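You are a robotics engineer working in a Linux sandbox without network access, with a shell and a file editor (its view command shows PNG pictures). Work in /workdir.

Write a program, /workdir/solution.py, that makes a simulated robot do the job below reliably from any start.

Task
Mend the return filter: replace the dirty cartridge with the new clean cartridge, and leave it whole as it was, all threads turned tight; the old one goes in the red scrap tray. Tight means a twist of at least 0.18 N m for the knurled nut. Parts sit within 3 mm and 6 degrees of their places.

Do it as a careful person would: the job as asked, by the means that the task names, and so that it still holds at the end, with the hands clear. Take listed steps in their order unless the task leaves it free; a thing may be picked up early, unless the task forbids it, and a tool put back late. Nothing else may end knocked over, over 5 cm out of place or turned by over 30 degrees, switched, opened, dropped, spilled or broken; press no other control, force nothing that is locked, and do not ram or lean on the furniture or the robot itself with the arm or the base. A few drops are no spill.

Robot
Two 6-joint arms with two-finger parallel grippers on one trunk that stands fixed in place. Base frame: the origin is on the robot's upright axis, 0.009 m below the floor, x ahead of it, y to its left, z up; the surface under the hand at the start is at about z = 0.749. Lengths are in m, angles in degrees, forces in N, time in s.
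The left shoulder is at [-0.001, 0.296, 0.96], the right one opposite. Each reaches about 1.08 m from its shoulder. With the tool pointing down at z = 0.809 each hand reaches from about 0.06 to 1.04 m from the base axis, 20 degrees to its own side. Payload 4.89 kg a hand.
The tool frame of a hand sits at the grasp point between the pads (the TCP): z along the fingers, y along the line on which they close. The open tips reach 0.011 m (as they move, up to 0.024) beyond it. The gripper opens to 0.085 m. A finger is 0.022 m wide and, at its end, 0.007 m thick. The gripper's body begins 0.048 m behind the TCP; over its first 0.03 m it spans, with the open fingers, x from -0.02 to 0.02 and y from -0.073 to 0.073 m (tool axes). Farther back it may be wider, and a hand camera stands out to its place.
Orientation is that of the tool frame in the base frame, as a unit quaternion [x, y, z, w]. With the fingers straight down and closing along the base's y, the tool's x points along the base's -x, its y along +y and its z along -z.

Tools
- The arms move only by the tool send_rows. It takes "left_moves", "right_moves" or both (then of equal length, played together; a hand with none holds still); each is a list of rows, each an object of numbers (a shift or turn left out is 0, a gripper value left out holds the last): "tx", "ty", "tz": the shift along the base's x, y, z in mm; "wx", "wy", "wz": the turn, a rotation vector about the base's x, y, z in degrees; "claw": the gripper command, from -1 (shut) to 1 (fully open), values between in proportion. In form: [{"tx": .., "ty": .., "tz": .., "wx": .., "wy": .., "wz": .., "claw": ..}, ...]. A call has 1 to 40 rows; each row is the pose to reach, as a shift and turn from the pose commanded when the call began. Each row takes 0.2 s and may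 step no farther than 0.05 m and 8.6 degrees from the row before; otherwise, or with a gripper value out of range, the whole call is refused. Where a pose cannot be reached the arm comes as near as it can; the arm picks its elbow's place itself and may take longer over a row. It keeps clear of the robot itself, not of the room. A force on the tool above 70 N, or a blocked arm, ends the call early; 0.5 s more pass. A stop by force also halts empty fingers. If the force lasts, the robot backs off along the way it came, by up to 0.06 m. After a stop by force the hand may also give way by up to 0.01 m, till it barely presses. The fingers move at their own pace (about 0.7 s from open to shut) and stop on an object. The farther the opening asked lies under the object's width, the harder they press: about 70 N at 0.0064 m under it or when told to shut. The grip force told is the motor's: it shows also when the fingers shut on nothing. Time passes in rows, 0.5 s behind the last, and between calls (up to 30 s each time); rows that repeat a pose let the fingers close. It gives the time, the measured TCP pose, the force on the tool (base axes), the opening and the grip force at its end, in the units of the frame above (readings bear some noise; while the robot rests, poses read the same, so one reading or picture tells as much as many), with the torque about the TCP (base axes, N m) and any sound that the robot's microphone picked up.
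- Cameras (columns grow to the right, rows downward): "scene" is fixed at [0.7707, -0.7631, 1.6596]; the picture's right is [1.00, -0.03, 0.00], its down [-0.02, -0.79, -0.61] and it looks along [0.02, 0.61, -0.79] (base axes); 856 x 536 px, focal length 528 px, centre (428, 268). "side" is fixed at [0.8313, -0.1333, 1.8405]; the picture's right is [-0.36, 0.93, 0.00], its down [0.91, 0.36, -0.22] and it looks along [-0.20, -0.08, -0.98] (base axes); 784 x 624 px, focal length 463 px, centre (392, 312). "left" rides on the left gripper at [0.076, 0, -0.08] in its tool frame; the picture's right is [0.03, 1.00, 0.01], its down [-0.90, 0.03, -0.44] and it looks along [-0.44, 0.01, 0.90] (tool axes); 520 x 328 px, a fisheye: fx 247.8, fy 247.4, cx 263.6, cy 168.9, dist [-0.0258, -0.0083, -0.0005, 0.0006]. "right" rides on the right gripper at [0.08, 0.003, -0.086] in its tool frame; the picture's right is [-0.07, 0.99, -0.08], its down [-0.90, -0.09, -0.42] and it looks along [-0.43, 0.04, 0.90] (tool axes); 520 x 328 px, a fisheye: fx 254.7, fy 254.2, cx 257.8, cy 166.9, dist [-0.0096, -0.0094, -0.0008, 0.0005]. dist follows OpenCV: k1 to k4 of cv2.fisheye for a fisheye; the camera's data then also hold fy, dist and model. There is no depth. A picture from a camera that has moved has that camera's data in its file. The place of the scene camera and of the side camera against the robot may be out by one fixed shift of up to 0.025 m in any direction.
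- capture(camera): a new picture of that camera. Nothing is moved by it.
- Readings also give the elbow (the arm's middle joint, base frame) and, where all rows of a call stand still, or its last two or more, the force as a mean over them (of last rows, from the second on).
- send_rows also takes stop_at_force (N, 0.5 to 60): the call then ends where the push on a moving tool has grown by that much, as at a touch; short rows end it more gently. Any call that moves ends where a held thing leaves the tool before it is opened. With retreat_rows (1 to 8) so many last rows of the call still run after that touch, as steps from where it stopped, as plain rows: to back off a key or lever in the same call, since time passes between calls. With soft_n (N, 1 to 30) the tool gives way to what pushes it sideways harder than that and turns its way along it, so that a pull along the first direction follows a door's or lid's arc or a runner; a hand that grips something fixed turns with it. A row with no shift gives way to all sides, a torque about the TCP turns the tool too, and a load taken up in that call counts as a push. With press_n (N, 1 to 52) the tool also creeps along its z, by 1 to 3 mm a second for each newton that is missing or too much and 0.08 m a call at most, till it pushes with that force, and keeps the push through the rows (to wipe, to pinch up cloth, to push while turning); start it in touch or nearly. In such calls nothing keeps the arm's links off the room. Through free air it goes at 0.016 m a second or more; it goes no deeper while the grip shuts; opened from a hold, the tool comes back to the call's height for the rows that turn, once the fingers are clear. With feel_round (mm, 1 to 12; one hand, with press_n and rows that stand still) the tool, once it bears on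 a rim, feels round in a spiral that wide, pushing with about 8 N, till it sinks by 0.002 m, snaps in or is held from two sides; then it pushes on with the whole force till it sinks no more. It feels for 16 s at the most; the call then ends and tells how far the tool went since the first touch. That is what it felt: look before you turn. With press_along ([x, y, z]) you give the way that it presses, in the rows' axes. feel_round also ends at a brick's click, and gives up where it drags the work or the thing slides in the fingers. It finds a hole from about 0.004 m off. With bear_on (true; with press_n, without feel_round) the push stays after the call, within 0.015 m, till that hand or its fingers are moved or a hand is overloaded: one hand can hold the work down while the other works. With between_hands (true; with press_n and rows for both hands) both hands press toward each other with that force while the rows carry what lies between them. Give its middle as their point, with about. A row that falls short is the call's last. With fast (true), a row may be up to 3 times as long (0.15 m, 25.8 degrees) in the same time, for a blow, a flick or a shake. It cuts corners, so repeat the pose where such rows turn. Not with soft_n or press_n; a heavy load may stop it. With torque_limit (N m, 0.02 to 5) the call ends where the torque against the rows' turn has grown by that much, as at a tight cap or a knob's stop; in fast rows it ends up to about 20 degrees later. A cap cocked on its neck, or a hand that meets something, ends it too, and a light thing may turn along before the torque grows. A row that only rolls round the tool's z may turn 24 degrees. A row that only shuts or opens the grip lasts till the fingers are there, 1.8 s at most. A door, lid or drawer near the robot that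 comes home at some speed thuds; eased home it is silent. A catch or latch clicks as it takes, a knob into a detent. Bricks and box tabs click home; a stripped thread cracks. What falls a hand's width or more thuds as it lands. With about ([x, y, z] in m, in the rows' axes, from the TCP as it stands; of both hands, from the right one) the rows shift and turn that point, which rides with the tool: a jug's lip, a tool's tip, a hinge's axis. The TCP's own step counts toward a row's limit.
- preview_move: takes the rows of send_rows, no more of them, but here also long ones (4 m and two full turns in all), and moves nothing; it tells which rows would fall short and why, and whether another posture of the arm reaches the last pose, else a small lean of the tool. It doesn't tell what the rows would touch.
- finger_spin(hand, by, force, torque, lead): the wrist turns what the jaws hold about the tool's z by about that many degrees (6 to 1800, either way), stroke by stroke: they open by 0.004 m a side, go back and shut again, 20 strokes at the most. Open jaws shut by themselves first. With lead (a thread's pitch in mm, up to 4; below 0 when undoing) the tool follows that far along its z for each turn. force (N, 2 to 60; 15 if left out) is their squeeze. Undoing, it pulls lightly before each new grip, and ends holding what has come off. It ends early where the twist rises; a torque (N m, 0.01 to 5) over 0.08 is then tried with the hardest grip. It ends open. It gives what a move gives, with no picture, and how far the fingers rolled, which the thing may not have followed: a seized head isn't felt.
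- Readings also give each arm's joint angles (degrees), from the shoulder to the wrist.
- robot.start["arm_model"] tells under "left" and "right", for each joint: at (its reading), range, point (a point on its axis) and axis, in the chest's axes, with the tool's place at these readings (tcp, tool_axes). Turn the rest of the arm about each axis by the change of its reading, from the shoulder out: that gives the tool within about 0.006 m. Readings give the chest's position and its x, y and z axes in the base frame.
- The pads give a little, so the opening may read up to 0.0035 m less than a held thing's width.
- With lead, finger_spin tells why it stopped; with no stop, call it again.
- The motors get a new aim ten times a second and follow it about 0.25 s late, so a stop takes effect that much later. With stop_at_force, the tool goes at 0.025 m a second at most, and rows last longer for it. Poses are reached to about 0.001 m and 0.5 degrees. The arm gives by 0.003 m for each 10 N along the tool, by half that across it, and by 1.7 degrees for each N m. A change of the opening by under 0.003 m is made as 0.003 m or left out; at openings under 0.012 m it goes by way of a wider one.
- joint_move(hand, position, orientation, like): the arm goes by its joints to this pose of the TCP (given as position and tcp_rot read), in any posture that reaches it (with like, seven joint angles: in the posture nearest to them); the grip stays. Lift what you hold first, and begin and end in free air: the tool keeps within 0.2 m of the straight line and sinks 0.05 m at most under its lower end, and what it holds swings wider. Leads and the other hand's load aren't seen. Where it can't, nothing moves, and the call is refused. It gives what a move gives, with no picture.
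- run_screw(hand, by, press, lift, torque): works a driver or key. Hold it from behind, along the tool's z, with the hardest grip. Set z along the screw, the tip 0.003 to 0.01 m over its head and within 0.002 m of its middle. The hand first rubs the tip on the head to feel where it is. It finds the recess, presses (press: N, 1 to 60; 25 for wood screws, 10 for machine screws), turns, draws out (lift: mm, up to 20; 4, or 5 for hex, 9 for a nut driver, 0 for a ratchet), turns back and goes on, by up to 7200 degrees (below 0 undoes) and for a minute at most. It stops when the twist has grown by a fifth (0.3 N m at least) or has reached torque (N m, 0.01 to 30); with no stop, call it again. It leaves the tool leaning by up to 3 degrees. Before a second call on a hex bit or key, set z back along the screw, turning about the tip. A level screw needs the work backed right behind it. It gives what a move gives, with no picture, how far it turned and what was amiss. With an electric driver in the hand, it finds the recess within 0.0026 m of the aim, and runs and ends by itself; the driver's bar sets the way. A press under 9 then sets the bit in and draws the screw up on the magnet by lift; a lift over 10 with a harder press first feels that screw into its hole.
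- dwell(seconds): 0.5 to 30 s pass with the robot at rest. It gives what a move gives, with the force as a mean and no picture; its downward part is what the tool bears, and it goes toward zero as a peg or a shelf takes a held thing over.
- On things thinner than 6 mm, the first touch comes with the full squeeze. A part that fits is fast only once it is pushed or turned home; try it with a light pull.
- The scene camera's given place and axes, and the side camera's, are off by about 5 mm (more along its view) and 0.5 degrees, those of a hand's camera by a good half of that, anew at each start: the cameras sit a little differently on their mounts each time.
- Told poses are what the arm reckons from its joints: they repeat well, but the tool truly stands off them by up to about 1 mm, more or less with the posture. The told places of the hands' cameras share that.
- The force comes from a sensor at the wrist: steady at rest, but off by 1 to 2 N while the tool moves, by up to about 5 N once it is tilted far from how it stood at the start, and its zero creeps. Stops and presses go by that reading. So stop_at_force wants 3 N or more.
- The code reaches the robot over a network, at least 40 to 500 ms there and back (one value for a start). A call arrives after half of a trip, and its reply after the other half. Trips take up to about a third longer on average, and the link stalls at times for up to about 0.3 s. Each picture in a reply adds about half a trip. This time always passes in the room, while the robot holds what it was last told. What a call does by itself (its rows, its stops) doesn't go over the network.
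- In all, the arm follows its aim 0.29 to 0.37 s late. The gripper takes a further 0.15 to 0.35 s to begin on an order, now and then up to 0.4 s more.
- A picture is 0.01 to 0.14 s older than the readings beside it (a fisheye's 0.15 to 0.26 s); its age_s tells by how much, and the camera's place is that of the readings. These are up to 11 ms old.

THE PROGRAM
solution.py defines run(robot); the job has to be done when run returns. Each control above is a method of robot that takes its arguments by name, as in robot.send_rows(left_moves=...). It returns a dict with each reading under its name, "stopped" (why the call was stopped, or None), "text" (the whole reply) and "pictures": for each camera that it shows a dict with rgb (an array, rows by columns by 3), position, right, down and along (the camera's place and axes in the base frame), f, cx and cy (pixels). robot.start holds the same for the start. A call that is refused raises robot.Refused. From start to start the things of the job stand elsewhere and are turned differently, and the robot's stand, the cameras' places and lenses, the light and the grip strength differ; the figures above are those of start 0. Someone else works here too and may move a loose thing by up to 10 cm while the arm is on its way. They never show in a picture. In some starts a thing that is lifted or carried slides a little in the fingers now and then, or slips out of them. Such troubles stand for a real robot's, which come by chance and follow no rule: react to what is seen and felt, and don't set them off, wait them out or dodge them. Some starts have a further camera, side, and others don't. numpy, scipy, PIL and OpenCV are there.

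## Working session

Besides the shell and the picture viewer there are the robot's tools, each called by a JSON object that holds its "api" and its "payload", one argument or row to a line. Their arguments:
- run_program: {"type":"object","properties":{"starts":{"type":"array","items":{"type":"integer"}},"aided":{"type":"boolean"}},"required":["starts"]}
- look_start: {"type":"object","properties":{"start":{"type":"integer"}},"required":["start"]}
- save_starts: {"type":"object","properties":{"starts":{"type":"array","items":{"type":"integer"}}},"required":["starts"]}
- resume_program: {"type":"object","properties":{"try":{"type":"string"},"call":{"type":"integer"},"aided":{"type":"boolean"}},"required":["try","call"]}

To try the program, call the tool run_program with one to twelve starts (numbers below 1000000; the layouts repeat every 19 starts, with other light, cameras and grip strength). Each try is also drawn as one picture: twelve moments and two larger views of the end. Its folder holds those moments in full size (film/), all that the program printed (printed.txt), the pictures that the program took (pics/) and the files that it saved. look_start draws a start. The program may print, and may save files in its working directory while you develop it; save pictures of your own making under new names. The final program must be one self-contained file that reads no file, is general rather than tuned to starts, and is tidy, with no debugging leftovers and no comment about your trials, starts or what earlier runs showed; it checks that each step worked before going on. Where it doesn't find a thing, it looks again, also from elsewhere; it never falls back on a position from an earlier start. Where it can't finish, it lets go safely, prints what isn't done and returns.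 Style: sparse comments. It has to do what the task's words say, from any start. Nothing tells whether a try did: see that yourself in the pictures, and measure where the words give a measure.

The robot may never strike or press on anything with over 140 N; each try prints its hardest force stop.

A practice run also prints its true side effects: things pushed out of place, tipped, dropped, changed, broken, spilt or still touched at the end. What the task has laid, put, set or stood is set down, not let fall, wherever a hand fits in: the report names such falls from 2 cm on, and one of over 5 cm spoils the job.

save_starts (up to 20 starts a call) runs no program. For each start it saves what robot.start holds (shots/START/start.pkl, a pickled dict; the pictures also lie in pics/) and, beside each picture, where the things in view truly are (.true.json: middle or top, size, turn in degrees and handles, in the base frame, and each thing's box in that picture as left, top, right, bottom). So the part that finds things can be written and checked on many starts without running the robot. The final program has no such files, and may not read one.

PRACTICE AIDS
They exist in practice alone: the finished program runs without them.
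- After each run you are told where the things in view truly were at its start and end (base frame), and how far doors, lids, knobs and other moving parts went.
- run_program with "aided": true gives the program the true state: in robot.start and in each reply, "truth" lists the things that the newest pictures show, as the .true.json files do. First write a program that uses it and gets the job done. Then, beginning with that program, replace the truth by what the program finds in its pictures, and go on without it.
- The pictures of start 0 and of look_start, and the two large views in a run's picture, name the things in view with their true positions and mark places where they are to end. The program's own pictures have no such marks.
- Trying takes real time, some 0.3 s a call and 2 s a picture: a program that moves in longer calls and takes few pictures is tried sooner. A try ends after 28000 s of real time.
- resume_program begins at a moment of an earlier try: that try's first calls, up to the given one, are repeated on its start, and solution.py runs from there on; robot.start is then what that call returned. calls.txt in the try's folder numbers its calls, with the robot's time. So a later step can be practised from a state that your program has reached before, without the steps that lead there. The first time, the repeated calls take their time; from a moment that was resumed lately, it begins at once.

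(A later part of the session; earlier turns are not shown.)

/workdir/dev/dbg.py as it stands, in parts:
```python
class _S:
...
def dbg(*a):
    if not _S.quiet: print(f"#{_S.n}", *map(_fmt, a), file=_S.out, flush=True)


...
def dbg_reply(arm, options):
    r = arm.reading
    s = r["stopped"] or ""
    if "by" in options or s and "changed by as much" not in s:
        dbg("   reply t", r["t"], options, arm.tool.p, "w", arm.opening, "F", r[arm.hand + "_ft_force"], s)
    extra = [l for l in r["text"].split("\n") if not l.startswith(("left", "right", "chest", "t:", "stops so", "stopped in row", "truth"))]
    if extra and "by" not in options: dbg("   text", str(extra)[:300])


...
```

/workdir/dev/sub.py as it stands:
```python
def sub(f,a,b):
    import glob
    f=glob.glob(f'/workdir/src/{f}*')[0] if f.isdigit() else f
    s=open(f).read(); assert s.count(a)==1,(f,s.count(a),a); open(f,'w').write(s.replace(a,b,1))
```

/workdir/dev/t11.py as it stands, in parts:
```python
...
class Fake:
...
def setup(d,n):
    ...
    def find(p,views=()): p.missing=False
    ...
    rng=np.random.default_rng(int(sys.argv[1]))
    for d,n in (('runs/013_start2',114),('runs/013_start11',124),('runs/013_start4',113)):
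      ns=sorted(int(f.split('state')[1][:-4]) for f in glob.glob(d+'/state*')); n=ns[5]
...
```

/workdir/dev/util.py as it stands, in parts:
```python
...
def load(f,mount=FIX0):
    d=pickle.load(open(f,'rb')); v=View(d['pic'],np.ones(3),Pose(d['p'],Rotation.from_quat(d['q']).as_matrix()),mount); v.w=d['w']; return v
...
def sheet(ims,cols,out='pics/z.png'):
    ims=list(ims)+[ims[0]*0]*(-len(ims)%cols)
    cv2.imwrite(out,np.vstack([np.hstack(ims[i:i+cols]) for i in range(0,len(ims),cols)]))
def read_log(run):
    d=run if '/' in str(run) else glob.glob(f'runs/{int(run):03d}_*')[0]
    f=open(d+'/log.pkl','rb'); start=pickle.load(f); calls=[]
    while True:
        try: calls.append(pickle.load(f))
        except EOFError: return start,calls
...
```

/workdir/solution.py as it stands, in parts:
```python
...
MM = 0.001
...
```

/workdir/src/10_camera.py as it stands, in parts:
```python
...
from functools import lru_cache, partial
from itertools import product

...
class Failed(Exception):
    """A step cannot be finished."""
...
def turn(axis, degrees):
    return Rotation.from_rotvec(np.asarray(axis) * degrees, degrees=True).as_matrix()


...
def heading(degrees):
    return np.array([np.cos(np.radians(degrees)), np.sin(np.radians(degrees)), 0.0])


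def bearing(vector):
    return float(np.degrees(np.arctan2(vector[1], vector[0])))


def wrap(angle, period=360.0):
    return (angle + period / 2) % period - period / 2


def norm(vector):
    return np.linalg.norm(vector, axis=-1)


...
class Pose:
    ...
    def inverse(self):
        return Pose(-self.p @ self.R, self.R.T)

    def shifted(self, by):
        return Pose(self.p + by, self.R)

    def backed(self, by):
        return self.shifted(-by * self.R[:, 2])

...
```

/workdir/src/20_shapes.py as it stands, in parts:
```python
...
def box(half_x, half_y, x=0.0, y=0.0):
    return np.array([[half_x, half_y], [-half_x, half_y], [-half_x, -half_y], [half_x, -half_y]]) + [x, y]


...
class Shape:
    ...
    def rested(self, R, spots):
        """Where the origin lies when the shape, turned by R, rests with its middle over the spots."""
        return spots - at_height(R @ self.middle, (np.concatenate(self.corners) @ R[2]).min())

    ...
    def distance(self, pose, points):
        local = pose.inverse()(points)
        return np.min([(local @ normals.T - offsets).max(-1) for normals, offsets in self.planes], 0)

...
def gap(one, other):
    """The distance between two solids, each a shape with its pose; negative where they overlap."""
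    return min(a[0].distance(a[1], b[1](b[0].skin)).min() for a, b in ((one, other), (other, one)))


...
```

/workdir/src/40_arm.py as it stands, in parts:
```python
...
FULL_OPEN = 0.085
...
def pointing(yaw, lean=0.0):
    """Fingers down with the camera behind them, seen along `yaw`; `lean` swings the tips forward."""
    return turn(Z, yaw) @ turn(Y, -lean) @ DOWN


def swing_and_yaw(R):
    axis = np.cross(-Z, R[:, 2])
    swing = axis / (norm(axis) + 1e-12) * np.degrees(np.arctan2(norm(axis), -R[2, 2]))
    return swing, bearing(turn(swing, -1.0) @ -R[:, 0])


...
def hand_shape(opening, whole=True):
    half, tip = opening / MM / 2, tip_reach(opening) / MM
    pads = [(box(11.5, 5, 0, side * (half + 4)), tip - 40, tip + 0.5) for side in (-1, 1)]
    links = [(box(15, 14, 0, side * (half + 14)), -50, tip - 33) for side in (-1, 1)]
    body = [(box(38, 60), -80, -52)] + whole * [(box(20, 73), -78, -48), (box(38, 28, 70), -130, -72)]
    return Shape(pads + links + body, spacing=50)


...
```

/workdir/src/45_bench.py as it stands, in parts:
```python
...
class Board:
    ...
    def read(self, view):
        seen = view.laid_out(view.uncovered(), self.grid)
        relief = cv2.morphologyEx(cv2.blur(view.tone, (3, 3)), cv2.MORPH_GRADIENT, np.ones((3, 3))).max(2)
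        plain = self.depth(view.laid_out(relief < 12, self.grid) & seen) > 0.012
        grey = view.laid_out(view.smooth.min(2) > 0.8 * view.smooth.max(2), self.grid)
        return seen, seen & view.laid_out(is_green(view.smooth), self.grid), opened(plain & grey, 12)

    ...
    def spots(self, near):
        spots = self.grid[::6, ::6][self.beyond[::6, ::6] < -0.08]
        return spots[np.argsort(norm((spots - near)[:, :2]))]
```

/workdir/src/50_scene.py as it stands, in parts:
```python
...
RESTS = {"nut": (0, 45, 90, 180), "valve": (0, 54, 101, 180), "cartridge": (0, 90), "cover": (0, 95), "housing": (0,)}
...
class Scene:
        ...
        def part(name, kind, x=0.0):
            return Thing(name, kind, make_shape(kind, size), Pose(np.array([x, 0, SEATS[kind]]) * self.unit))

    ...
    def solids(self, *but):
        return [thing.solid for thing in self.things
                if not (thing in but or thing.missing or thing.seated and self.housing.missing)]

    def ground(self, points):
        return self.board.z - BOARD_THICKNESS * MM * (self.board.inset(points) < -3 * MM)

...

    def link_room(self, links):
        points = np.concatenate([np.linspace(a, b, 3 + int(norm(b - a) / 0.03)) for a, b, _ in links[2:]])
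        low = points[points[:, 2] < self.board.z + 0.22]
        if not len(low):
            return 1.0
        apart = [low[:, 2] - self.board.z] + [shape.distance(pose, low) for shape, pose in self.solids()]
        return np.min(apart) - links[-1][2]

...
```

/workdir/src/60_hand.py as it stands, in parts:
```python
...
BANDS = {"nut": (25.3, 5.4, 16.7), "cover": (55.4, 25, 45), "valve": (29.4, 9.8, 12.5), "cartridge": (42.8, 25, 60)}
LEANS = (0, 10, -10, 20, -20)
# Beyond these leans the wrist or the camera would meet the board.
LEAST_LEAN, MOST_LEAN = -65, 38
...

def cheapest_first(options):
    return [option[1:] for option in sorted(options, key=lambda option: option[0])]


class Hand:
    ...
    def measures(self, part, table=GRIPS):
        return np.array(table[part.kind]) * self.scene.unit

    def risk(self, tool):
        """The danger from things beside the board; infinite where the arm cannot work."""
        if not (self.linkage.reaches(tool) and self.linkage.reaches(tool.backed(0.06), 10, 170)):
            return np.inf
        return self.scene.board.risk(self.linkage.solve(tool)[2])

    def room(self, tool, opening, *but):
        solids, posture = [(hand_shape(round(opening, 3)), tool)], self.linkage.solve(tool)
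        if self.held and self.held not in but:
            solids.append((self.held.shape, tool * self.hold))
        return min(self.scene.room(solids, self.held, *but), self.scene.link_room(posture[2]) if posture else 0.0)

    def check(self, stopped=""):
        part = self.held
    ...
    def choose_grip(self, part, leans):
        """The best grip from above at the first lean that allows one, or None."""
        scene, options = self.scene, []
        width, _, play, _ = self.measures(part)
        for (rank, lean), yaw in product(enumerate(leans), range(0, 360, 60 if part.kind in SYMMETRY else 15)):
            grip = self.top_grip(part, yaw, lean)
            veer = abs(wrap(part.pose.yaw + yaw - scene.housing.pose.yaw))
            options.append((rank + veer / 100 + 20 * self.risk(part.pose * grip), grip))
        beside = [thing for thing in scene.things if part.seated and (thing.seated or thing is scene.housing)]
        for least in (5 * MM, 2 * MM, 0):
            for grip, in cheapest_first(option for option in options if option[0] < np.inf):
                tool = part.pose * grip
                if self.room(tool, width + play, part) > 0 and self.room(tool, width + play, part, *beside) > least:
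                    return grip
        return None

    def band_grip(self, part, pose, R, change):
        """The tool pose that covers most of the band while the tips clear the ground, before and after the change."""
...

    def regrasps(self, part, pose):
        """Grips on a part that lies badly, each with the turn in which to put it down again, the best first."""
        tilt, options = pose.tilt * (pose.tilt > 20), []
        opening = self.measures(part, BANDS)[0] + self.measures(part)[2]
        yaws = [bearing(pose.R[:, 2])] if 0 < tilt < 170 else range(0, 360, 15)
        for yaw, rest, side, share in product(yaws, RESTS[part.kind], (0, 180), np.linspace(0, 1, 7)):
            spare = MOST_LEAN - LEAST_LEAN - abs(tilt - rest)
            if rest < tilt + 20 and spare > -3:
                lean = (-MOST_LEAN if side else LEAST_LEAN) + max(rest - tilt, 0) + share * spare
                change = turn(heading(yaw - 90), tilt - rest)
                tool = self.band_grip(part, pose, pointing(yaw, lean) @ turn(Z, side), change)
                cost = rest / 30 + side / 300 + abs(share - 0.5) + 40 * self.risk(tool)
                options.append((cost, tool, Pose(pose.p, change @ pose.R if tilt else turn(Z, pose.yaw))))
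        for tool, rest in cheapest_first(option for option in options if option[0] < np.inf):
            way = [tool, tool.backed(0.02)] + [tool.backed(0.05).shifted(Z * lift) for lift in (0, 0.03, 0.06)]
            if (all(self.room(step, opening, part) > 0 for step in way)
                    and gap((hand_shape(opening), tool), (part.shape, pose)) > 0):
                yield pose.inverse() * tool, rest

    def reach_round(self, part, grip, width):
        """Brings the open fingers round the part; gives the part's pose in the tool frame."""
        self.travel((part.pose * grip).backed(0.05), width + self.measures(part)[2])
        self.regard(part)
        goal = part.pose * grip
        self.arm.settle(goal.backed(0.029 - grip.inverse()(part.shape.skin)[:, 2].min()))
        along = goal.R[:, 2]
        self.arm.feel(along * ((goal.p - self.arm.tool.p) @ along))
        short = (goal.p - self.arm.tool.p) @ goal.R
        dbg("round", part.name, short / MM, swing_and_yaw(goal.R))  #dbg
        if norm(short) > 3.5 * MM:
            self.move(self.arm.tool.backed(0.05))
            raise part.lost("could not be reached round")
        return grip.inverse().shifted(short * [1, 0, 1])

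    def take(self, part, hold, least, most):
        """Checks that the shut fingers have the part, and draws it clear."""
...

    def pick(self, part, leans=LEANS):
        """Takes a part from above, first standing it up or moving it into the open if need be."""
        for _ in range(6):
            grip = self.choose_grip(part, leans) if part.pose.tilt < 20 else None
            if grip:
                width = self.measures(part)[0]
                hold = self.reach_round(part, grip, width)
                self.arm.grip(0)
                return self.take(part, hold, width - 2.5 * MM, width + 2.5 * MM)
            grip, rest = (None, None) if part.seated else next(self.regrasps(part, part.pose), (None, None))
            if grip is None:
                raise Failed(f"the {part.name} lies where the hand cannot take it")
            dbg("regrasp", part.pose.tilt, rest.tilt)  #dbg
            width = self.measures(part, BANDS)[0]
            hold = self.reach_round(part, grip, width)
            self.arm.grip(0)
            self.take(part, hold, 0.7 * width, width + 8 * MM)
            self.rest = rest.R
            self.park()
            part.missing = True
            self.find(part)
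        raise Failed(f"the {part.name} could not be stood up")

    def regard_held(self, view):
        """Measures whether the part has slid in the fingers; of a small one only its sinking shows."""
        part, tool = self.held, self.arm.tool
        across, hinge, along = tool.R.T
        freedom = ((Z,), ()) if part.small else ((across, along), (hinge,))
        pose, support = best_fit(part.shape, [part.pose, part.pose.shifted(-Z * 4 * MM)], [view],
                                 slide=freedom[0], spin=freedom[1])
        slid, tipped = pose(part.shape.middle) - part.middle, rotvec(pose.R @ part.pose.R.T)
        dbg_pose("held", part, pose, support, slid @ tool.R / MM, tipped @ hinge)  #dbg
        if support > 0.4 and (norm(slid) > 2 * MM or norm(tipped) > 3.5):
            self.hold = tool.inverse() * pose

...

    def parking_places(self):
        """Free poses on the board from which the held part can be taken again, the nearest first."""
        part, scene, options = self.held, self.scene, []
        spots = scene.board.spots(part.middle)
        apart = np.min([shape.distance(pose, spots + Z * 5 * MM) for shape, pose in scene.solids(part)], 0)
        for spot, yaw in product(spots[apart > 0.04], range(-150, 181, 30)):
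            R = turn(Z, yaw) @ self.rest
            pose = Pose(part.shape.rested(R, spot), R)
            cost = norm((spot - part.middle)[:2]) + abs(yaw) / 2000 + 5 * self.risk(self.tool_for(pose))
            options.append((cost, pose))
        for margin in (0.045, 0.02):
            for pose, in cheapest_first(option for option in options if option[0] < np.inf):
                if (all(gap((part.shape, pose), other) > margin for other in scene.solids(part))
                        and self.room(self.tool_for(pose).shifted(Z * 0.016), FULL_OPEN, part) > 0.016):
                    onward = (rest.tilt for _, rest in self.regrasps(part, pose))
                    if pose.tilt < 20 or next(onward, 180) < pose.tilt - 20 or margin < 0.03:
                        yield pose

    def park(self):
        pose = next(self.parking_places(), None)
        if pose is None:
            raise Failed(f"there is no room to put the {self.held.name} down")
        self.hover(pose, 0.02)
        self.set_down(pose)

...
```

```bash
cd /workdir/dev && python3 - <<'E'
from sub import sub
import re
s=open('/workdir/src/60_hand.py').read()
a=s.index('    def regrasps('); b=s.index('    def reach_round(')
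s=s[:a]+'''    def regrasps(self, part, pose, shifting=True):
        """Grips on a part that lies badly, best first, each with the attitude in which to put it down again."""
        tilt, options = pose.tilt * (pose.tilt > 20), []
        opening = self.measures(part, BANDS)[0] + self.measures(part)[2]
        changes = [tilt - rest for rest in RESTS[part.kind] if 20 < tilt - rest < MOST_LEAN - LEAST_LEAN]
        for change, skew in product(changes + [0] * shifting, range(0, 360, 15)):
            askew = abs(wrap(skew, 180)) + abs(wrap(skew, 90)) if 0 < tilt < 170 else 0
            if change and skew and tilt < 170:
                continue
            yaw = bearing(pose.R[:, 2]) + skew
            swing = turn(heading(yaw - 90), change)
            for side, share in product((0, 180) if change else (0,), np.linspace(0, 1, 7 if change else 11)):
                lean = (-MOST_LEAN if side else LEAST_LEAN) + share * (MOST_LEAN - LEAST_LEAN - change)
                tool = self.band_grip(part, pose, pointing(yaw, lean) @ turn(Z, side), swing)
                cost = (askew - change) / 30 + side / 300 + 2 * abs(share - 0.5) + (self.risk(tool) / 0.02) ** 2
                options.append((cost, tool, swing @ pose.R if tilt else turn(Z, pose.yaw)))
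        for tool, rest in cheapest_first(options):
            way = [tool, tool.backed(0.02)] + [tool.backed(0.05).shifted(Z * lift) for lift in (0, 0.03, 0.06)]
            if (all(self.room(step, opening, part) > 0 for step in way)
                    and gap((hand_shape(opening), tool), (part.shape, pose)) > 0):
                yield pose.inverse() * tool, rest

'''+s[b:]
a=s.index('    def pick('); b=s.index('    def regard_held(')
s=s[:a]+'''    def pick(self, part, leans=LEANS):
        """Takes a part from above, first standing it up or moving it into the open if need be."""
        for _ in range(7):
            grip = self.choose_grip(part, leans) if part.pose.tilt < 20 else None
            if grip:
                width = self.measures(part)[0]
                hold = self.reach_round(part, grip, width)
                self.arm.grip(0)
                return self.take(part, hold, width - 2.5 * MM, width + 2.5 * MM)
            self.rearrange(part)
        raise Failed(f"the {part.name} could not be stood up")

    def rearrange(self, part):
        plans = () if part.seated else islice(self.regrasps(part, part.pose), 25)
        for grip, rest in plans:
            if next(self.parking_places(part, grip.inverse(), rest), None):
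                dbg("regrasp", part.pose.tilt, Pose(Z, rest).tilt)  #dbg
                width = self.measures(part, BANDS)[0]
                hold = self.reach_round(part, grip, width)
                self.arm.grip(0)
                self.take(part, hold, 0.5 * width, width + 8 * MM)
                self.rest = rest
                self.park()
                part.missing = True
                return self.find(part)
        raise Failed(f"the {part.name} lies where the hand cannot take it")

'''+s[b:]
a=s.index('    def parking_places('); b=s.index('        if pose is None:\n            raise Failed(f"there is no room')
s=s[:a]+'''    def parking_places(self, part, hold, rest):
        """Free poses on the board from which a part, so held, can be taken again; the nearest first."""
        scene, grip, options = self.scene, hold.inverse(), []
        spots = scene.board.spots(part.middle)
        apart = np.min([shape.distance(pose, spots + Z * 5 * MM) for shape, pose in scene.solids(part)], 0)
        for spot, yaw in product(spots[apart > 0.04], range(-150, 181, 30)):
            R = turn(Z, yaw) @ rest
            pose = Pose(part.shape.rested(R, spot), R)
            cost = norm((spot - part.middle)[:2]) / 0.15 + abs(yaw) / 300 + (self.risk(pose * grip) / 0.02) ** 2
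            options.append((cost, pose))
        for margin in (0.045, 0.02):
            free = (pose for pose, in cheapest_first(options)
                    if all(gap((part.shape, pose), other) > margin for other in scene.solids(part))
                    and self.room((pose * grip).shifted(Z * 0.016), FULL_OPEN, part) > 0.016)
            for pose in islice(free, 80):
                if pose.tilt < 20 or any(self.risk(pose * onward) < 0.07 - margin
                                         for onward, _ in islice(self.regrasps(part, pose, False), 1)):
                    yield pose

    def park(self):
        pose = next(self.parking_places(self.held, self.hold, self.rest), None)
'''+s[b:]
open('/workdir/src/60_hand.py','w').write(s)
sub('60','sorted(options, key=lambda option: option[0])]','sorted(options, key=lambda option: option[0]) if option[0] < np.inf]')
sub('60','cheapest_first(option for option in options if option[0] < np.inf)','cheapest_first(options)')
sub('10','import product','import islice, product')
sub('45','self.grid[::6, ::6][self.beyond[::6, ::6] < -0.08]','self.grid[::8, ::8][self.beyond[::8, ::8] < -0.075]')
sub('dbg.py','if not l.startswith','if l and not l.startswith')
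E
cat > t12.py <<'E'
from t11 import *
from util import _S
rng=np.random.default_rng(1); _S.quiet=True
ims=[]
for d,name,k,tilts in (('runs/013_start2','near nut',2,(0,90,180)),('runs/013_start2','bypass valve',6,(0,54,101,180)),('runs/013_start11','near nut',2,(0,90,180)),('runs/013_start11','clean cartridge',5,(90,))):
    n=sorted(int(f.split('state')[1][:-4]) for f in glob.glob(d+'/state*'))[k]
    hand,scene=setup(d,n); p=scene[name]; im=np.full((500,600,3),255,np.uint8); H=scene.housing.pose.inverse()
    px=lambda P:(H(P)[...,:2]*[1500,-1500]+[300,320]).astype(int)
    for s,q in scene.solids(p):
        for c in s.corners: cv2.polylines(im,[cv2.convexHull(px(q(c)).astype(np.int32))],True,(0,0,0))
    t0=time.time(); bad=0
    for i in range(70):
        tilt=rng.choice(tilts)
        while True:
            R=turn(Z,rng.uniform(0,360))@turn(X,tilt); uv=[rng.uniform(-.12,.12),rng.uniform(-.09,.11),0]; spot=scene.housing.pose(uv); spot[2]=scene.ground(spot)
            if abs(uv[0])<.075 and abs(uv[1])<.052: spot[2]+=.0107
            p.pose=Pose(p.shape.rested(R,spot),R)
            if min(gap(p.solid,o) for o in scene.solids(p))>-0.0005: break
        g=next(hand.regrasps(p,p.pose),None); bad+=g is None
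        r=g and hand.risk(p.pose*g[0])
        col=(0,0,255) if g is None else (0,160,255) if r>0.03 else (0,160,0)
        cv2.circle(im,px(p.middle).tolist(),5,col,-1); cv2.line(im,px(p.middle).tolist(),px(p.middle+R[:,2]*.012).tolist(),col,2)
    print(name,bad,time.time()-t0); ims.append(im)
sheet(ims,2)
E
(timeout 550 python3 t11.py 0 2>&1 | grep -v " take \(near\|byp\|cle\|cov\)" | sed -E 's/\[[^]]*\] \(array\(\[ *([-0-9]+)[^,]*, *([-0-9]+).*/(\1,\2)/; s/^#[0-9]+ //; s/(round|lowered) [a-z ]+/\1/' | tr '\n' ' ' | sed 's/== runs/\n/g' > /tmp/a.txt &) ; timeout 570 python3 t12.py; cat /tmp/a.txt
```

```text
near nut 3 24.845505952835083
bypass valve 4 20.06404972076416
near nut 4 25.12217140197754
clean cartridge 10 16.71581506729126

/013_start2 near nut 180 [-0.042 -0.086  0.   ] 139 regrasp 180 90 round(29,20) lowered(-44,-30) regrasp 90 45 round(-8,-5) lowered(-55,-4) regrasp 45 8.538e-07 round(-10,-0) lowered(-55,-4) round(-0,-0) time 2.3 
/013_start2 near nut 90 [0.175 0.219 0.   ] -84 regrasp 90 90 round(9,-25) lowered(-27,4) regrasp 90 45 round(4,9) lowered(-55,-5) regrasp 45 8.538e-07 round(-10,-1) lowered(-22,-50) round(0,-0) time 2.7 
/013_start2 bypass valve 101 [0.142 0.09  0.   ] 128 regrasp 101 54 round(-7,-6) lowered(-13,-34) regrasp 54 0 round(1,4) lowered(-45,17) round(0,-0) time 1.4 
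/013_start2 bypass valve 54 [ 0.176 -0.099  0.   ] -113 regrasp 54 54 round(-31,13) lowered(27,20) regrasp 54 0 round(-10,-8) lowered(32,24) round(-0,-0) time 1.7 
/013_start2 bypass valve 180 [-0.137  0.155  0.   ] -141 regrasp 180 101 round(-23,-10) lowered(-31,-42) regrasp 101 54 round(5,8) lowered(21,29) regrasp 54 8.538e-07 round(-7,-10) lowered(37,16) round(0,0) time 2.0 
/013_start2 clean cartridge 90 [0.195 0.09  0.   ] -27 regrasp 90 90 round(-6,-12) lowered(-13,-0) regrasp 90 90 round(-13,-0) lowered(11,7) regrasp 90 0 round(-24,-16) lowered(60,3) round(-0,-0) time 4.0 
/013_start2 cover 95 [ 0.019 -0.09   0.   ] 18 regrasp 95 95 round(-4,12) lowered(-2,-13) regrasp 95 0 round(-7,-33) FAILED there is no room to put the cover down time 2.8 
/013_start11 near nut 180 [0.003 0.249 0.   ] 132 regrasp 180 90 round(43,38) lowered(-30,-6) regrasp 90 45 round(-10,-2) lowered(-54,-11) regrasp 45 0 round(-10,-2) lowered(-54,-11) round(0,0) time 2.8 
/013_start11 near nut 90 [0.06  0.009 0.   ] 170 FAILED the near nut lies where the hand cannot take it time 0.6 
/013_start11 bypass valve 101 [0.206 0.227 0.   ] 85 regrasp 101 101 round(33,-3) lowered(27,-19) regrasp 101 54 round(-0,0) lowered(-4,-46) regrasp 54 0 round(0,5) lowered(-27,-39) round(0,-0) time 2.1 
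/013_start11 bypass valve 54 [-0.059  0.118  0.   ] -130 regrasp 54 54 round(13,-2) lowered(12,4) regrasp 54 0 round(13,-2) lowered(-6,-39) round(-0,-0) time 1.4 
/013_start11 bypass valve 180 [0.183 0.175 0.   ] -60 regrasp 180 101 round(6,-25) lowered(-37,-37) regrasp 101 54 round(0,0) lowered(-11,-44) regrasp 54 0 round(-0,-2) lowered(-40,-40) round(0,-9) time 2.7 
/013_start11 clean cartridge 90 [ 0.201 -0.08   0.   ] -4 regrasp 90 90 round(0,3) lowered(-2,-1) regrasp 90 0 round(-28,-13) lowered(58,-3) round(-0,-0) time 1.5 
/013_start11 cover 95 [-0.031  0.135  0.   ] 119 regrasp 95 95 round(11,6) lowered(-11,6) regrasp 95 0 round(29,-17) lowered(-53,-29) round(0,-0) time 2.1 
/013_start4 near nut 180 [0.227 0.028 0.   ] -18 regrasp 180 180 round(-1,-2) lowered(-2,-1) regrasp 180 90 round(31,-1) lowered(-3,-58) regrasp 90 45 round(0,8) lowered(30,-19) regrasp 45 0 round(-22,14) lowered(8,-16) round(0,0) time 6.2 
/013_start4 near nut 90 [0.102 0.225 0.   ] -52 regrasp 90 90 round(64,9) lowered(60,-24) regrasp 90 8.538e-07 round(31,4) lowered(35,-46) round(-0,-0) time 1.9 
/013_start4 bypass valve 101 [0.232 0.075 0.   ] 69 regrasp 101 101 round(8,-10) lowered(-8,10) regrasp 101 54 round(43,-16) lowered(-0,-0) regrasp 54 8.538e-07 round(37,5) lowered(5,14) round(0,-0) time 6.6 
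/013_start4 bypass valve 54 [0.098 0.248 0.   ] 63 regrasp 54 54 round(54,2) lowered(54,2) regrasp 54 54 round(23,1) lowered(-19,-12) regrasp 54 0 round(37,2) lowered(7,14) round(0,-0) time 4.8 
/013_start4 bypass valve 180 [0.034 0.165 0.   ] -108 regrasp 180 101 round(15,-9) lowered(60,-3) regrasp 101 101 round(23,-1) lowered(-19,13) regrasp 101 54 round(38,-25) lowered(-0,0) regrasp 54 1.207e-06 round(37,-2) lowered(8,13) round(0,-0) time 8.0 
/013_start4 clean cartridge 90 [0.062 0.175 0.   ] 89 regrasp 90 90 round(26,-7) lowered(-26,7) regrasp 90 0 round(31,-0) lowered(50,-30) round(0,0) time 2.6 
/013_start4 cover 95 [0.144 0.149 0.   ] 59 regrasp 95 95 round(8,14) lowered(-8,-14) regrasp 95 0 round(29,-17) lowered(29,-53) round(-0,-0) time 3.1 
```

View /workdir/pics/z.png

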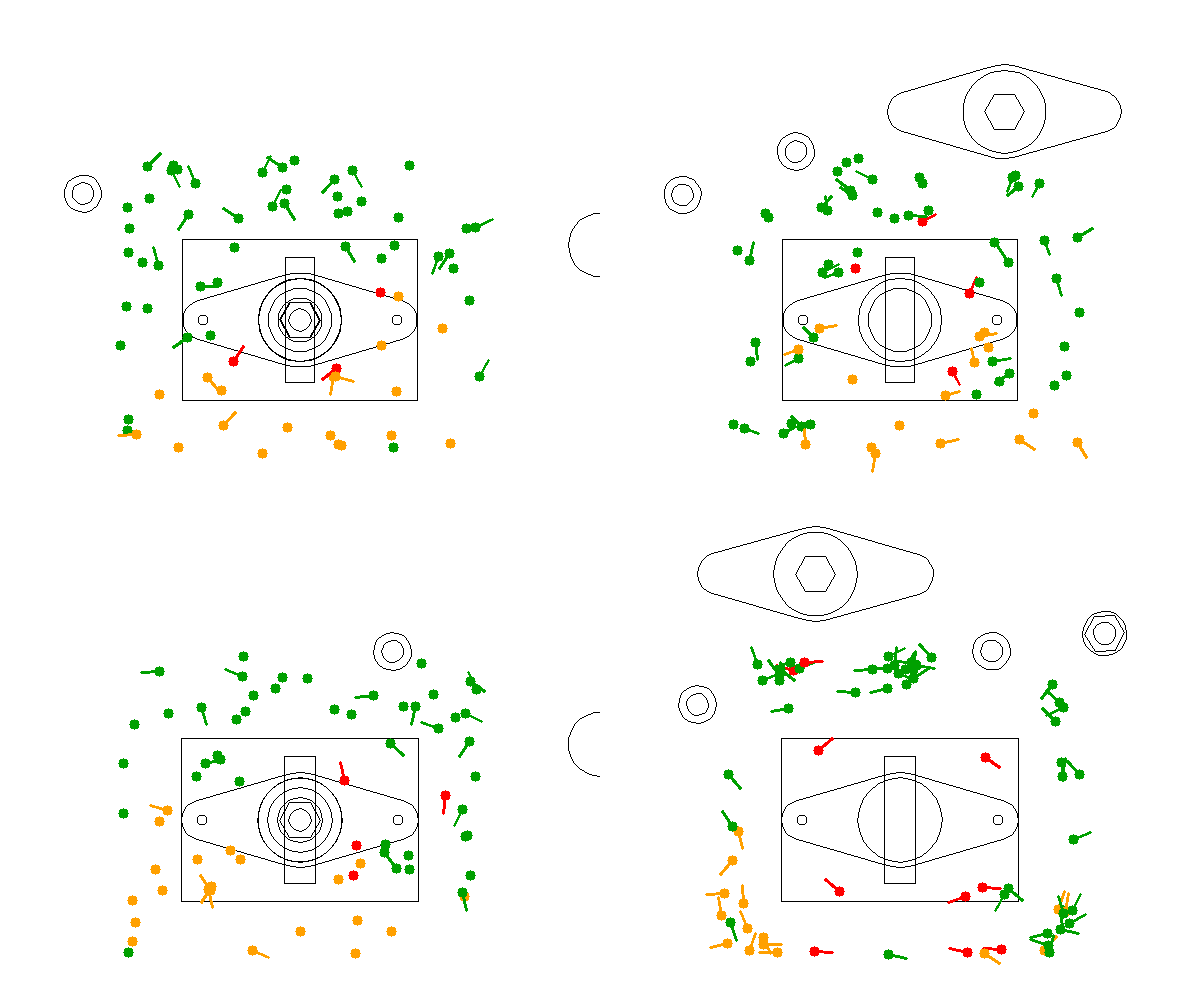

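```bash
cd /workdir/dev && python3 - <<'E'
from sub import sub
s=open('/workdir/src/60_hand.py').read()
a=s.index('    def regrasps('); b=s.index('    def reach_round(')
s=s[:a]+'''    def swings(self, part, pose, shifting):
        """Hand attitudes for a part that lies badly, each with its cost and the swing that rights the part further."""
        tilt, span = pose.tilt * (pose.tilt > 20), MOST_LEAN - LEAST_LEAN
        changes = [tilt - rest for rest in STEADY[part.kind] if 20 < tilt - rest < span]
        for change, skew in product(changes + [0] * shifting, range(0, 360, 15)):
            if change and skew and tilt < 170:
                continue
            askew = abs(wrap(skew, 180)) + abs(wrap(skew, 90)) if 0 < tilt < 170 else 0
            yaw = bearing(pose.R[:, 2]) + skew
            for side, share in product((0, 180) if change else (0,), np.linspace(0, 1, 3 + int(span - change) // 12)):
                R = pointing(yaw, (-MOST_LEAN if side else LEAST_LEAN) + share * (span - change)) @ turn(Z, side)
                risk = self.risk(Pose(pose(part.shape.middle), R).backed(0.018))
                cost = (askew - change) / 30 + side / 300 + 2 * abs(share - 0.5) * (1 - change / span)
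                yield cost + (risk / 0.02) ** 2, R, turn(heading(yaw - 90), change)

    def regrasps(self, part, pose, shifting=True):
        """The grips that are free, best first, each with the attitude in which to put the part down again."""
        opening = self.measures(part, BANDS)[0] + self.measures(part)[2]
        for R, swing in cheapest_first(self.swings(part, pose, shifting)):
            tool = self.band_grip(part, pose, R, swing)
            way = [tool, tool.backed(0.02)] + [tool.backed(0.05).shifted(Z * lift) for lift in (0, 0.03, 0.06)]
            if (all(self.room(step, opening, part) > 0 for step in way)
                    and gap((hand_shape(opening), tool), (part.shape, pose)) > 0):
                yield pose.inverse() * tool, swing @ pose.R if pose.tilt > 20 else turn(Z, pose.yaw)

'''+s[b:]
a=s.index('    def parking_places('); b=s.index('    def park(self)')
s=s[:a]+'''    def parking_places(self, part, hold, rest):
        """Free poses on the board from which a part, so held, can be taken again; the nearest first."""
        scene, grip, options = self.scene, hold.inverse(), []
        spots = scene.board.spots(part.middle)
        apart = np.min([shape.distance(pose, spots + Z * 5 * MM) for shape, pose in scene.solids(part)], 0)
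        for spot, yaw in product(spots[apart > 0.04], range(-150, 181, 30)):
            R = turn(Z, yaw) @ rest
            pose = Pose(part.shape.rested(R, spot), R)
            cost = norm((spot - part.middle)[:2]) / 0.15 + abs(yaw) / 300 + (self.risk(pose * grip) / 0.02) ** 2
            if 20 < pose.tilt < 170 and cost < 10:
                cost += min(option[0] for option in self.swings(part, pose, False))
            options.append((cost, pose))
        for margin in (0.045, 0.02):
            free = (pose for pose, in cheapest_first(options)
                    if all(gap((part.shape, pose), other) > margin for other in scene.solids(part))
                    and self.room((pose * grip).shifted(Z * 0.016), FULL_OPEN, part) > 0.016)
            for pose in islice(free, 80):
                if pose.tilt < 20 or next(self.regrasps(part, pose, False), None):
                    yield pose

'''+s[b:]
open('/workdir/src/60_hand.py','w').write(s)
sub('60','''        return min(self.scene.room(solids, self.held, *but), self.scene.link_room(posture[2]) if posture else 0.0)
''','''        return min(self.scene.room(solids, self.held, *but),
                   self.scene.link_room(posture[2], self.held, *but) if posture else 0.0)
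''')
sub('50','def link_room(self, links):','def link_room(self, links, *but):')
sub('50','[shape.distance(pose, low) for shape, pose in self.solids()]','[shape.distance(pose, low) for shape, pose in self.solids(*but)]')
sub('60','LEANS = (0,','''# The tilts at which a part may be put down on its way back to upright.
STEADY = {"nut": (0, 90), "cover": (0,), "valve": (0, 54, 101), "cartridge": (0,)}
LEANS = (0,''')
sub('10','''    return Rotation.from_rotvec(np.asarray(axis) * degrees, degrees=True).as_matrix()''','''    return cv2.Rodrigues(np.asarray(axis) * np.radians(degrees))[0]''')
E
cat > t11.sh <<'E'
timeout 550 python3 t11.py $1 2>&1 | grep -v " take \(near\|byp\|cle\|cov\)" | sed -E 's/\[[^]]*\] \(array\(\[ *([-0-9]+)[^,]*, *([-0-9]+).*/(\1,\2)/; s/^#[0-9]+ //; s/(r)ound [a-z ]+|(l)owered [a-z ]+/\1\2/; s/regrasp/|/' | tr '\n' ' ' | sed 's/== runs.013_/\n/g'
E
bash t11.sh 0
```

```text
start2 near nut 180 [-0.042 -0.086  0.   ] 139 | 180 90 r(31,21) l(-42,-29) | 90 90 r(-11,-7) l(11,7) | 90 1.708e-06 r(-24,-16) l(-26,-54) r(-0,-0) time 4.1 
start2 near nut 90 [0.175 0.219 0.   ] -84 | 90 90 r(9,-25) l(-17,-21) | 90 90 r(-7,10) l(10,7) | 90 0 r(-23,-17) l(-24,-55) r(0,0) time 3.1 
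start2 bypass valve 101 [0.142 0.09  0.   ] 128 | 101 54 r(-14,-11) l(-22,-17) | 54 0 r(25,20) l(-21,-3) r(-0,0) time 1.7 
start2 bypass valve 54 [ 0.176 -0.099  0.   ] -113 | 54 54 r(-31,13) l(27,20) | 54 8.538e-07 r(-12,-9) l(30,22) r(-0,0) time 1.9 
start2 bypass valve 180 [-0.137  0.155  0.   ] -141 | 180 101 r(-23,-10) l(-48,-21) | 101 0 r(32,14) l(-38,-52) r(-0,-0) time 1.2 
start2 clean cartridge 90 [0.195 0.09  0.   ] -27 | 90 90 r(-6,-12) l(11,7) | 90 0 r(-20,-13) l(64,3) r(-0,-0) time 1.9 
start2 cover 95 [ 0.019 -0.09   0.   ] 18 | 95 95 r(-4,12) l(-2,-13) | 95 8.538e-07 r(-7,-33) l(58,18) r(-0,-0) time 3.4 
start11 near nut 180 [0.003 0.249 0.   ] 132 | 180 90 r(45,40) l(-27,9) | 90 90 r(-12,4) l(12,-4) | 90 90 r(-12,4) l(-13,-2) | 90 1.207e-06 r(-24,-5) l(-63,-13) r(0,-0) time 4.9 
start11 near nut 90 [0.06  0.009 0.   ] 170 FAILED the near nut lies where the hand cannot take it time 0.4 
start11 bypass valve 101 [0.206 0.227 0.   ] 85 | 101 101 r(33,-3) l(27,-19) | 101 54 r(-0,0) l(-4,-46) | 54 0 r(0,5) l(-27,-39) r(0,-0) time 2.9 
start11 bypass valve 54 [-0.059  0.118  0.   ] -130 | 54 54 r(13,-2) l(13,-2) | 54 8.538e-07 r(24,-20) l(-3,-21) r(-0,-0) time 2.5 
start11 bypass valve 180 [0.183 0.175 0.   ] -60 | 180 101 r(29,-28) l(-9,-36) | 101 54 r(-2,-8) l(-39,-39) | 54 0 r(3,3) l(47,-12) r(0,0) time 3.0 
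start11 clean cartridge 90 [ 0.201 -0.08   0.   ] -4 | 90 90 r(0,3) l(-2,-1) | 90 8.538e-07 r(-30,-14) l(-50,-24) r(-0,0) time 1.8 
start11 cover 95 [-0.031  0.135  0.   ] 119 | 95 95 r(11,6) l(-6,11) | 95 0 r(14,-26) l(-33,-55) r(-0,-0) time 2.7 
start4 near nut 180 [0.227 0.028 0.   ] -18 | 180 180 r(-1,-2) l(-2,-1) | 180 90 r(29,-1) l(-60,3) | 90 0 r(29,-1) l(50,-33) r(0,0) time 3.3 
start4 near nut 90 [0.102 0.225 0.   ] -52 | 90 90 r(64,9) l(60,-24) | 90 8.538e-07 r(29,4) l(56,-22) r(0,-0) time 1.6 
start4 bypass valve 101 [0.232 0.075 0.   ] 69 | 101 101 r(8,-10) l(4,12) | 101 101 r(27,-34) l(27,-34) | 101 101 r(35,-26) l(35,-26) | 101 101 r(35,-26) l(35,-26) | 101 101 r(41,-16) l(27,-34) | 101 101 r(35,-26) l(35,-26) | 101 101 r(35,-26) l(35,-26) FAILED the bypass valve could not be stood up time 9.4 
start4 bypass valve 54 [0.098 0.248 0.   ] 63 | 54 54 r(54,2) l(-54,-2) | 54 54 r(29,-45) l(-24,-48) | 54 54 r(29,-45) l(-24,-48) | 54 54 r(29,-45) l(-24,-48) | 54 54 r(24,-37) l(-39,20) | 54 54 r(39,-20) l(24,-37) | 54 8.538e-07 r(33,-17) l(7,14) FAILED the bypass valve could not be stood up time 10.1 
start4 bypass valve 180 [0.034 0.165 0.   ] -108 | 180 101 r(16,-11) l(-58,3) | 101 54 r(19,-1) l(23,-15) | 54 54 r(42,-14) l(29,-33) | 54 54 r(36,-40) l(-53,-11) | 54 54 r(22,-7) l(23,4) | 54 54 r(42,-14) l(29,-33) | 54 0 r(32,-1) l(21,-1) FAILED the bypass valve could not be stood up time 7.6 
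start4 clean cartridge 90 [0.062 0.175 0.   ] 89 | 90 90 r(26,-7) l(19,-19) | 90 90 r(38,-22) l(38,-22) | 90 90 r(29,-17) l(29,-17) | 90 90 r(29,-17) l(29,-17) | 90 90 r(29,-17) l(29,-17) | 90 90 r(29,-17) l(29,-17) | 90 90 r(29,-17) l(29,-17) FAILED the clean cartridge could not be stood up time 6.3 
start4 cover 95 [0.144 0.149 0.   ] 59 | 95 95 r(6,11) l(6,-11) | 95 95 r(47,26) l(47,-27) | 95 8.538e-07 r(48,-29) l(32,-19) r(-0,-0) time 4.5 
```

```bash
cd /workdir/dev && python3 - <<'E'
from sub import sub
sub('60','''        for _ in range(7):
            grip = self.choose''','''        for count in range(7):
            grip = self.choose''')
sub('60','self.rearrange(part)','self.rearrange(part, count > 0)')
sub('60','''    def rearrange(self, part):
        plans = () if part.seated else islice(self.regrasps(part, part.pose), 25)
        for grip, rest in plans:
''','''    def rearrange(self, part, moved_before):
        plans = [islice(self.regrasps(part, part.pose, shifting), 12) for shifting in (not moved_before, True)]
        for grip, rest in () if part.seated else chain(*plans):
''')
sub('10','import islice','import chain, islice')
sub('60','short / MM, swing_and_yaw(goal.R))','short / MM, swing_and_yaw(goal.R), "risk", round(self.risk(goal), 3))')
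sub('60','/ MM, swing_and_yaw(goal.R))','/ MM, swing_and_yaw(goal.R), "risk", round(self.risk(goal), 3))')
E
sed -i 's|\*(\[-0-9\]+)\.\*/(\\1,\\2)/|*([-0-9]+).*risk (.*)/(\\1,\\2;\\3)/|' t11.sh; bash t11.sh 0
cat > t13.py <<'E'
from t11 import *
ims=[]
for d in ('runs/013_start2','runs/013_start11','runs/013_start4','runs/013_start6'):
    n=sorted(int(f.split('state')[1][:-4]) for f in glob.glob(d+'/state*'))[5]
    hand,scene=setup(d,n); b=scene.board
    im=np.full(b.beyond.shape+(3,),255,np.uint8); im[b.beyond<0.1]=220; im[b.beyond<0]=(100,200,100); im[b.to_clutter==0]=(0,0,200)
    px=lambda P:((P-b.grid[0,0])[...,:2]/b.STEP).astype(np.int32)
    for s,q in scene.solids():
        for c in s.corners: cv2.polylines(im,[cv2.convexHull(px(q(c)))],True,(0,0,0))
    for t in hand.arm.robot.start['truth']:
        if 'centre' in t and t['size'][2]>.08: cv2.circle(im,px(np.array(t['centre'])).tolist(),4,(255,0,0),-1); cv2.putText(im,t['name'][:9]+f" {t['size'][2]}",px(np.array(t['centre'])).tolist(),0,.4,(0,0,0))
    ims.append(im)
sheet(ims,2)
E
python3 t13.py
```

```text
start2 near nut 180 [-0.042 -0.086  0.   ] 139 | 180 90 r(31,21;0.036) l(-42,-29;0.03) | 90 90 r(-11,-7;0.003) l(11,7;0.028) | 90 1.708e-06 r(-24,-16;0.03) l(-26,-54;0.407) r(-0,-0;0.021) time 4.6 
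start2 near nut 90 [0.175 0.219 0.   ] -84 | 90 90 r(9,-25;0.094) l(-17,-21;0.057) | 90 8.538e-07 r(17,-23;0.244) l(-24,-55;0.411) r(0,-0;0.021) time 2.2 
start2 bypass valve 101 [0.142 0.09  0.   ] 128 | 101 54 r(-14,-11;0.018) l(-22,-17;0.019) | 54 0 r(25,20;0.009) l(-21,-3;0.004) r(-0,0;0) time 1.6 
start2 bypass valve 54 [ 0.176 -0.099  0.   ] -113 | 54 54 r(-31,13;0.025) l(27,20;0.01) | 54 8.538e-07 r(-12,-9;0.002) l(30,22;0.013) r(-0,0;0) time 1.8 
start2 bypass valve 180 [-0.137  0.155  0.   ] -141 | 180 101 r(-23,-10;0.004) l(-48,-21;0.11) | 101 0 r(32,14;0.017) l(-38,-52;0.174) r(-0,-0;0) time 1.1 
start2 clean cartridge 90 [0.195 0.09  0.   ] -27 | 90 90 r(-6,-12;0.026) l(11,7;0.022) | 90 0 r(-20,-13;0.023) l(64,3;0.062) r(-0,-0;0.015) time 1.8 
start2 cover 95 [ 0.019 -0.09   0.   ] 18 | 95 95 r(-4,12;0.026) l(-2,-13;0.008) | 95 8.538e-07 r(-7,-33;0.022) l(58,18;0.112) r(-0,-0;0.011) time 3.4 
start11 near nut 180 [0.003 0.249 0.   ] 132 | 180 90 r(45,40;0.011) l(-27,9;0.061) | 90 1.479e-06 r(23,-7;0.09) l(-63,-13;0.05) r(0,-0;0.059) time 1.8 
start11 near nut 90 [0.06  0.009 0.   ] 170 FAILED the near nut lies where the hand cannot take it time 0.8 
start11 bypass valve 101 [0.206 0.227 0.   ] 85 | 101 101 r(33,-3;0.004) l(27,-19;0.004) | 101 54 r(-0,0;0.002) l(-4,-46;0.027) | 54 0 r(0,5;0) l(-27,-39;0.174) r(0,-0;0) time 2.9 
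start11 bypass valve 54 [-0.059  0.118  0.   ] -130 | 54 54 r(13,-2;0.001) l(13,-2;0) | 54 8.538e-07 r(24,-20;0) l(-3,-21;0) r(-0,-0;0) time 2.5 
start11 bypass valve 180 [0.183 0.175 0.   ] -60 | 180 101 r(29,-28;0) l(-9,-36;0.047) | 101 54 r(-2,-8;0.008) l(-39,-39;0.255) | 54 0 r(3,3;0) l(47,-12;0.045) r(0,0;0) time 3.0 
start11 clean cartridge 90 [ 0.201 -0.08   0.   ] -4 | 90 90 r(0,3;0.033) l(-2,-1;0.01) | 90 8.538e-07 r(-30,-14;0.002) l(-50,-24;0.049) r(-0,0;0.011) time 1.8 
start11 cover 95 [-0.031  0.135  0.   ] 119 | 95 95 r(11,6;0) l(-6,11;0.037) | 95 0 r(14,-26;0.016) l(-33,-55;0.275) r(-0,-0;0.009) time 2.8 
start4 near nut 180 [0.227 0.028 0.   ] -18 | 180 180 r(-1,-2;0.057) l(-2,-1;0) | 180 90 r(29,-1;0) l(-60,3;0.378) | 90 0 r(29,-1;0.035) l(50,-33;0.093) r(0,0;0) time 3.3 
start4 near nut 90 [0.102 0.225 0.   ] -52 | 90 90 r(64,9;0.011) l(60,-24;0.096) | 90 8.538e-07 r(29,4;0.007) l(56,-22;0.027) r(0,-0;0) time 1.6 
start4 bypass valve 101 [0.232 0.075 0.   ] 69 | 101 101 r(8,-10;0.049) l(4,12;0.067) | 101 54 r(-1,8;0.08) l(-55,-8;0.344) | 54 8.538e-07 r(23,3;0.039) l(-18,23;0.105) r(0,-0;0.084) time 2.9 
start4 bypass valve 54 [0.098 0.248 0.   ] 63 | 54 54 r(54,2;0.044) l(-54,-2;0.332) | 54 8.538e-07 r(4,-2;0.089) l(-22,-43;0.265) r(-0,-0;0.083) time 1.7 
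start4 bypass valve 180 [0.034 0.165 0.   ] -108 | 180 101 r(16,-11;0.053) l(-58,3;0.351) | 101 54 r(19,-1;0.055) l(23,-15;0.068) | 54 0 r(2,-1;0.1) l(-56,3;0.323) r(-0,-0;0.076) time 3.2 
start4 clean cartridge 90 [0.062 0.175 0.   ] 89 | 90 90 r(26,-7;0.063) l(19,-19;0.068) | 90 0 r(-21,12;0.123) l(64,-1;0) r(0,-0;0.056) time 1.7 
start4 cover 95 [0.144 0.149 0.   ] 59 | 95 95 r(6,11;0.058) l(6,-11;0.031) | 95 8.538e-07 r(29,16;0.041) l(52,-31;0.002) r(0,-0;0.022) time 2.5 
```

View /workdir/pics/z.png

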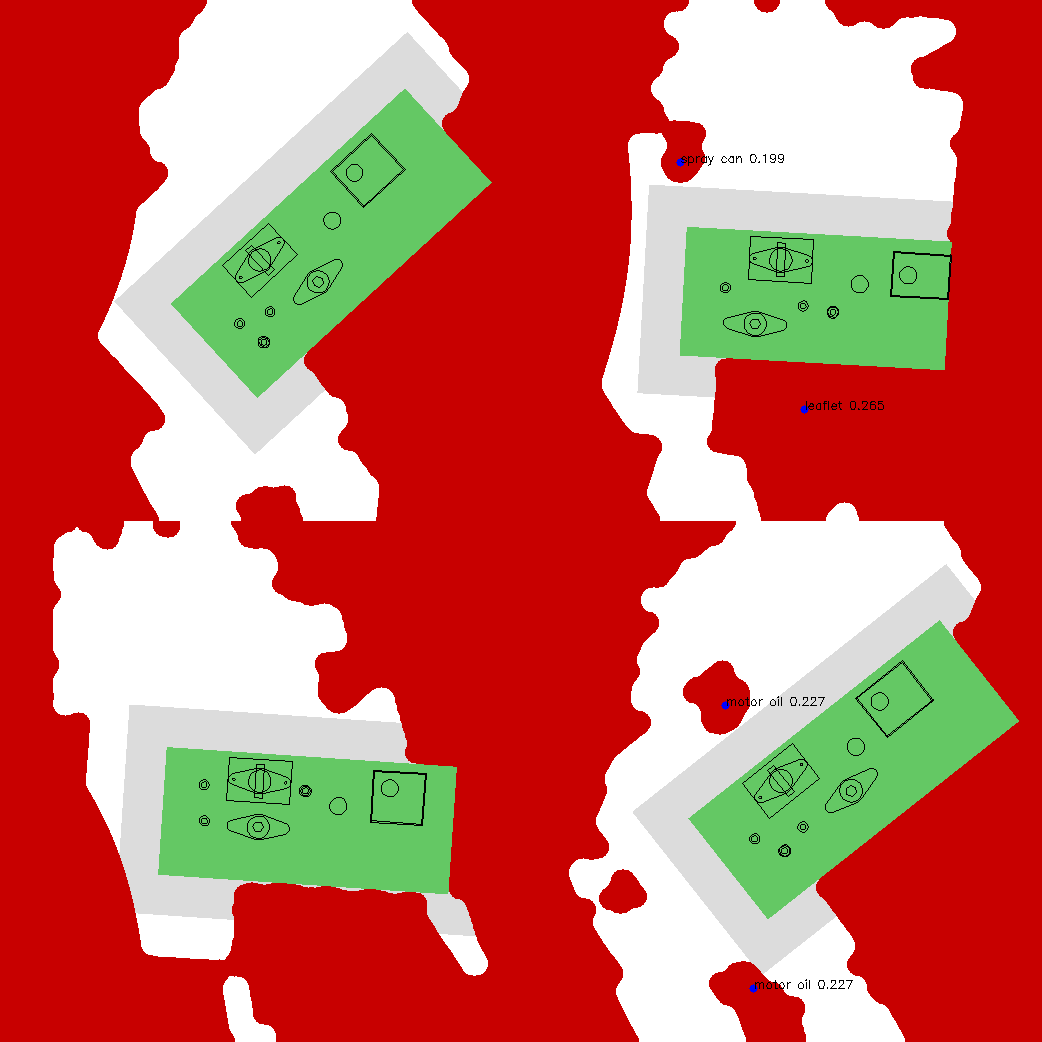

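```bash
cd /workdir/dev && cat > t14.py <<'E'
from util import *
import json
im=np.full((900,1100,3),255,np.uint8); px=lambda P:(np.array(P)[...,:2]*[600,-600]+[450,400]).astype(np.int32)
cv2.polylines(im,[px([[-.24,-.07],[.56,-.07],[.56,.25],[-.24,.25]])],True,(0,160,0),2)
sets=[]
for d in glob.glob('shots/*'):
    T=[]
    for f in glob.glob(d+'/pics/*.true.json'):
        j=json.load(open(f)); T+=j if isinstance(j,list) else j['things']
    sets.append(T)
for d in glob.glob('runs/01[023]_*'):
    s,c=read_log(d); sets.append(s['truth']+[t for x in c[:30] if x[0]=='capture' for t in x[2]['truth']])
names={}
for T in sets:
    b=[t for t in T if t['name']=='filter bowl'][0]; H=Pose(b['centre'],turn(Z,b['yaw'])).inverse()
    cv2.circle(im,px(H([0,0,0])).tolist(),3,(0,0,0),-1)
    for t in T:
        if 'centre' not in t or any(k in t['name'] for k in('filter','cartridge','knurled','valve','tray')): continue
        P=Pose(t['centre'],turn(Z,t['yaw'])); sx,sy,sz=t['size']; names[t['name']]=t['size']
        cv2.polylines(im,[px(H(P(np.c_[box(sx/2,sy/2),np.zeros(4)])))],True,(255,0,0) if 'leaf' in t['name'] else (0,0,255) if sz>.12 else (0,180,255))
print(names); cv2.imwrite('pics/z.png',im)
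E
python3 t14.py
```

```text
Traceback (most recent call last):
  File "/workdir/dev/t14.py", line 15, in <module>
    b=[t for t in T if t['name']=='filter bowl'][0]; H=Pose(b['centre'],turn(Z,b['yaw'])).inverse()
      ~~~~~~~~~~~~~~~~~~~~~~~~~~~~~~~~~~~~~~~~~~^^^
IndexError: list index out of range
```

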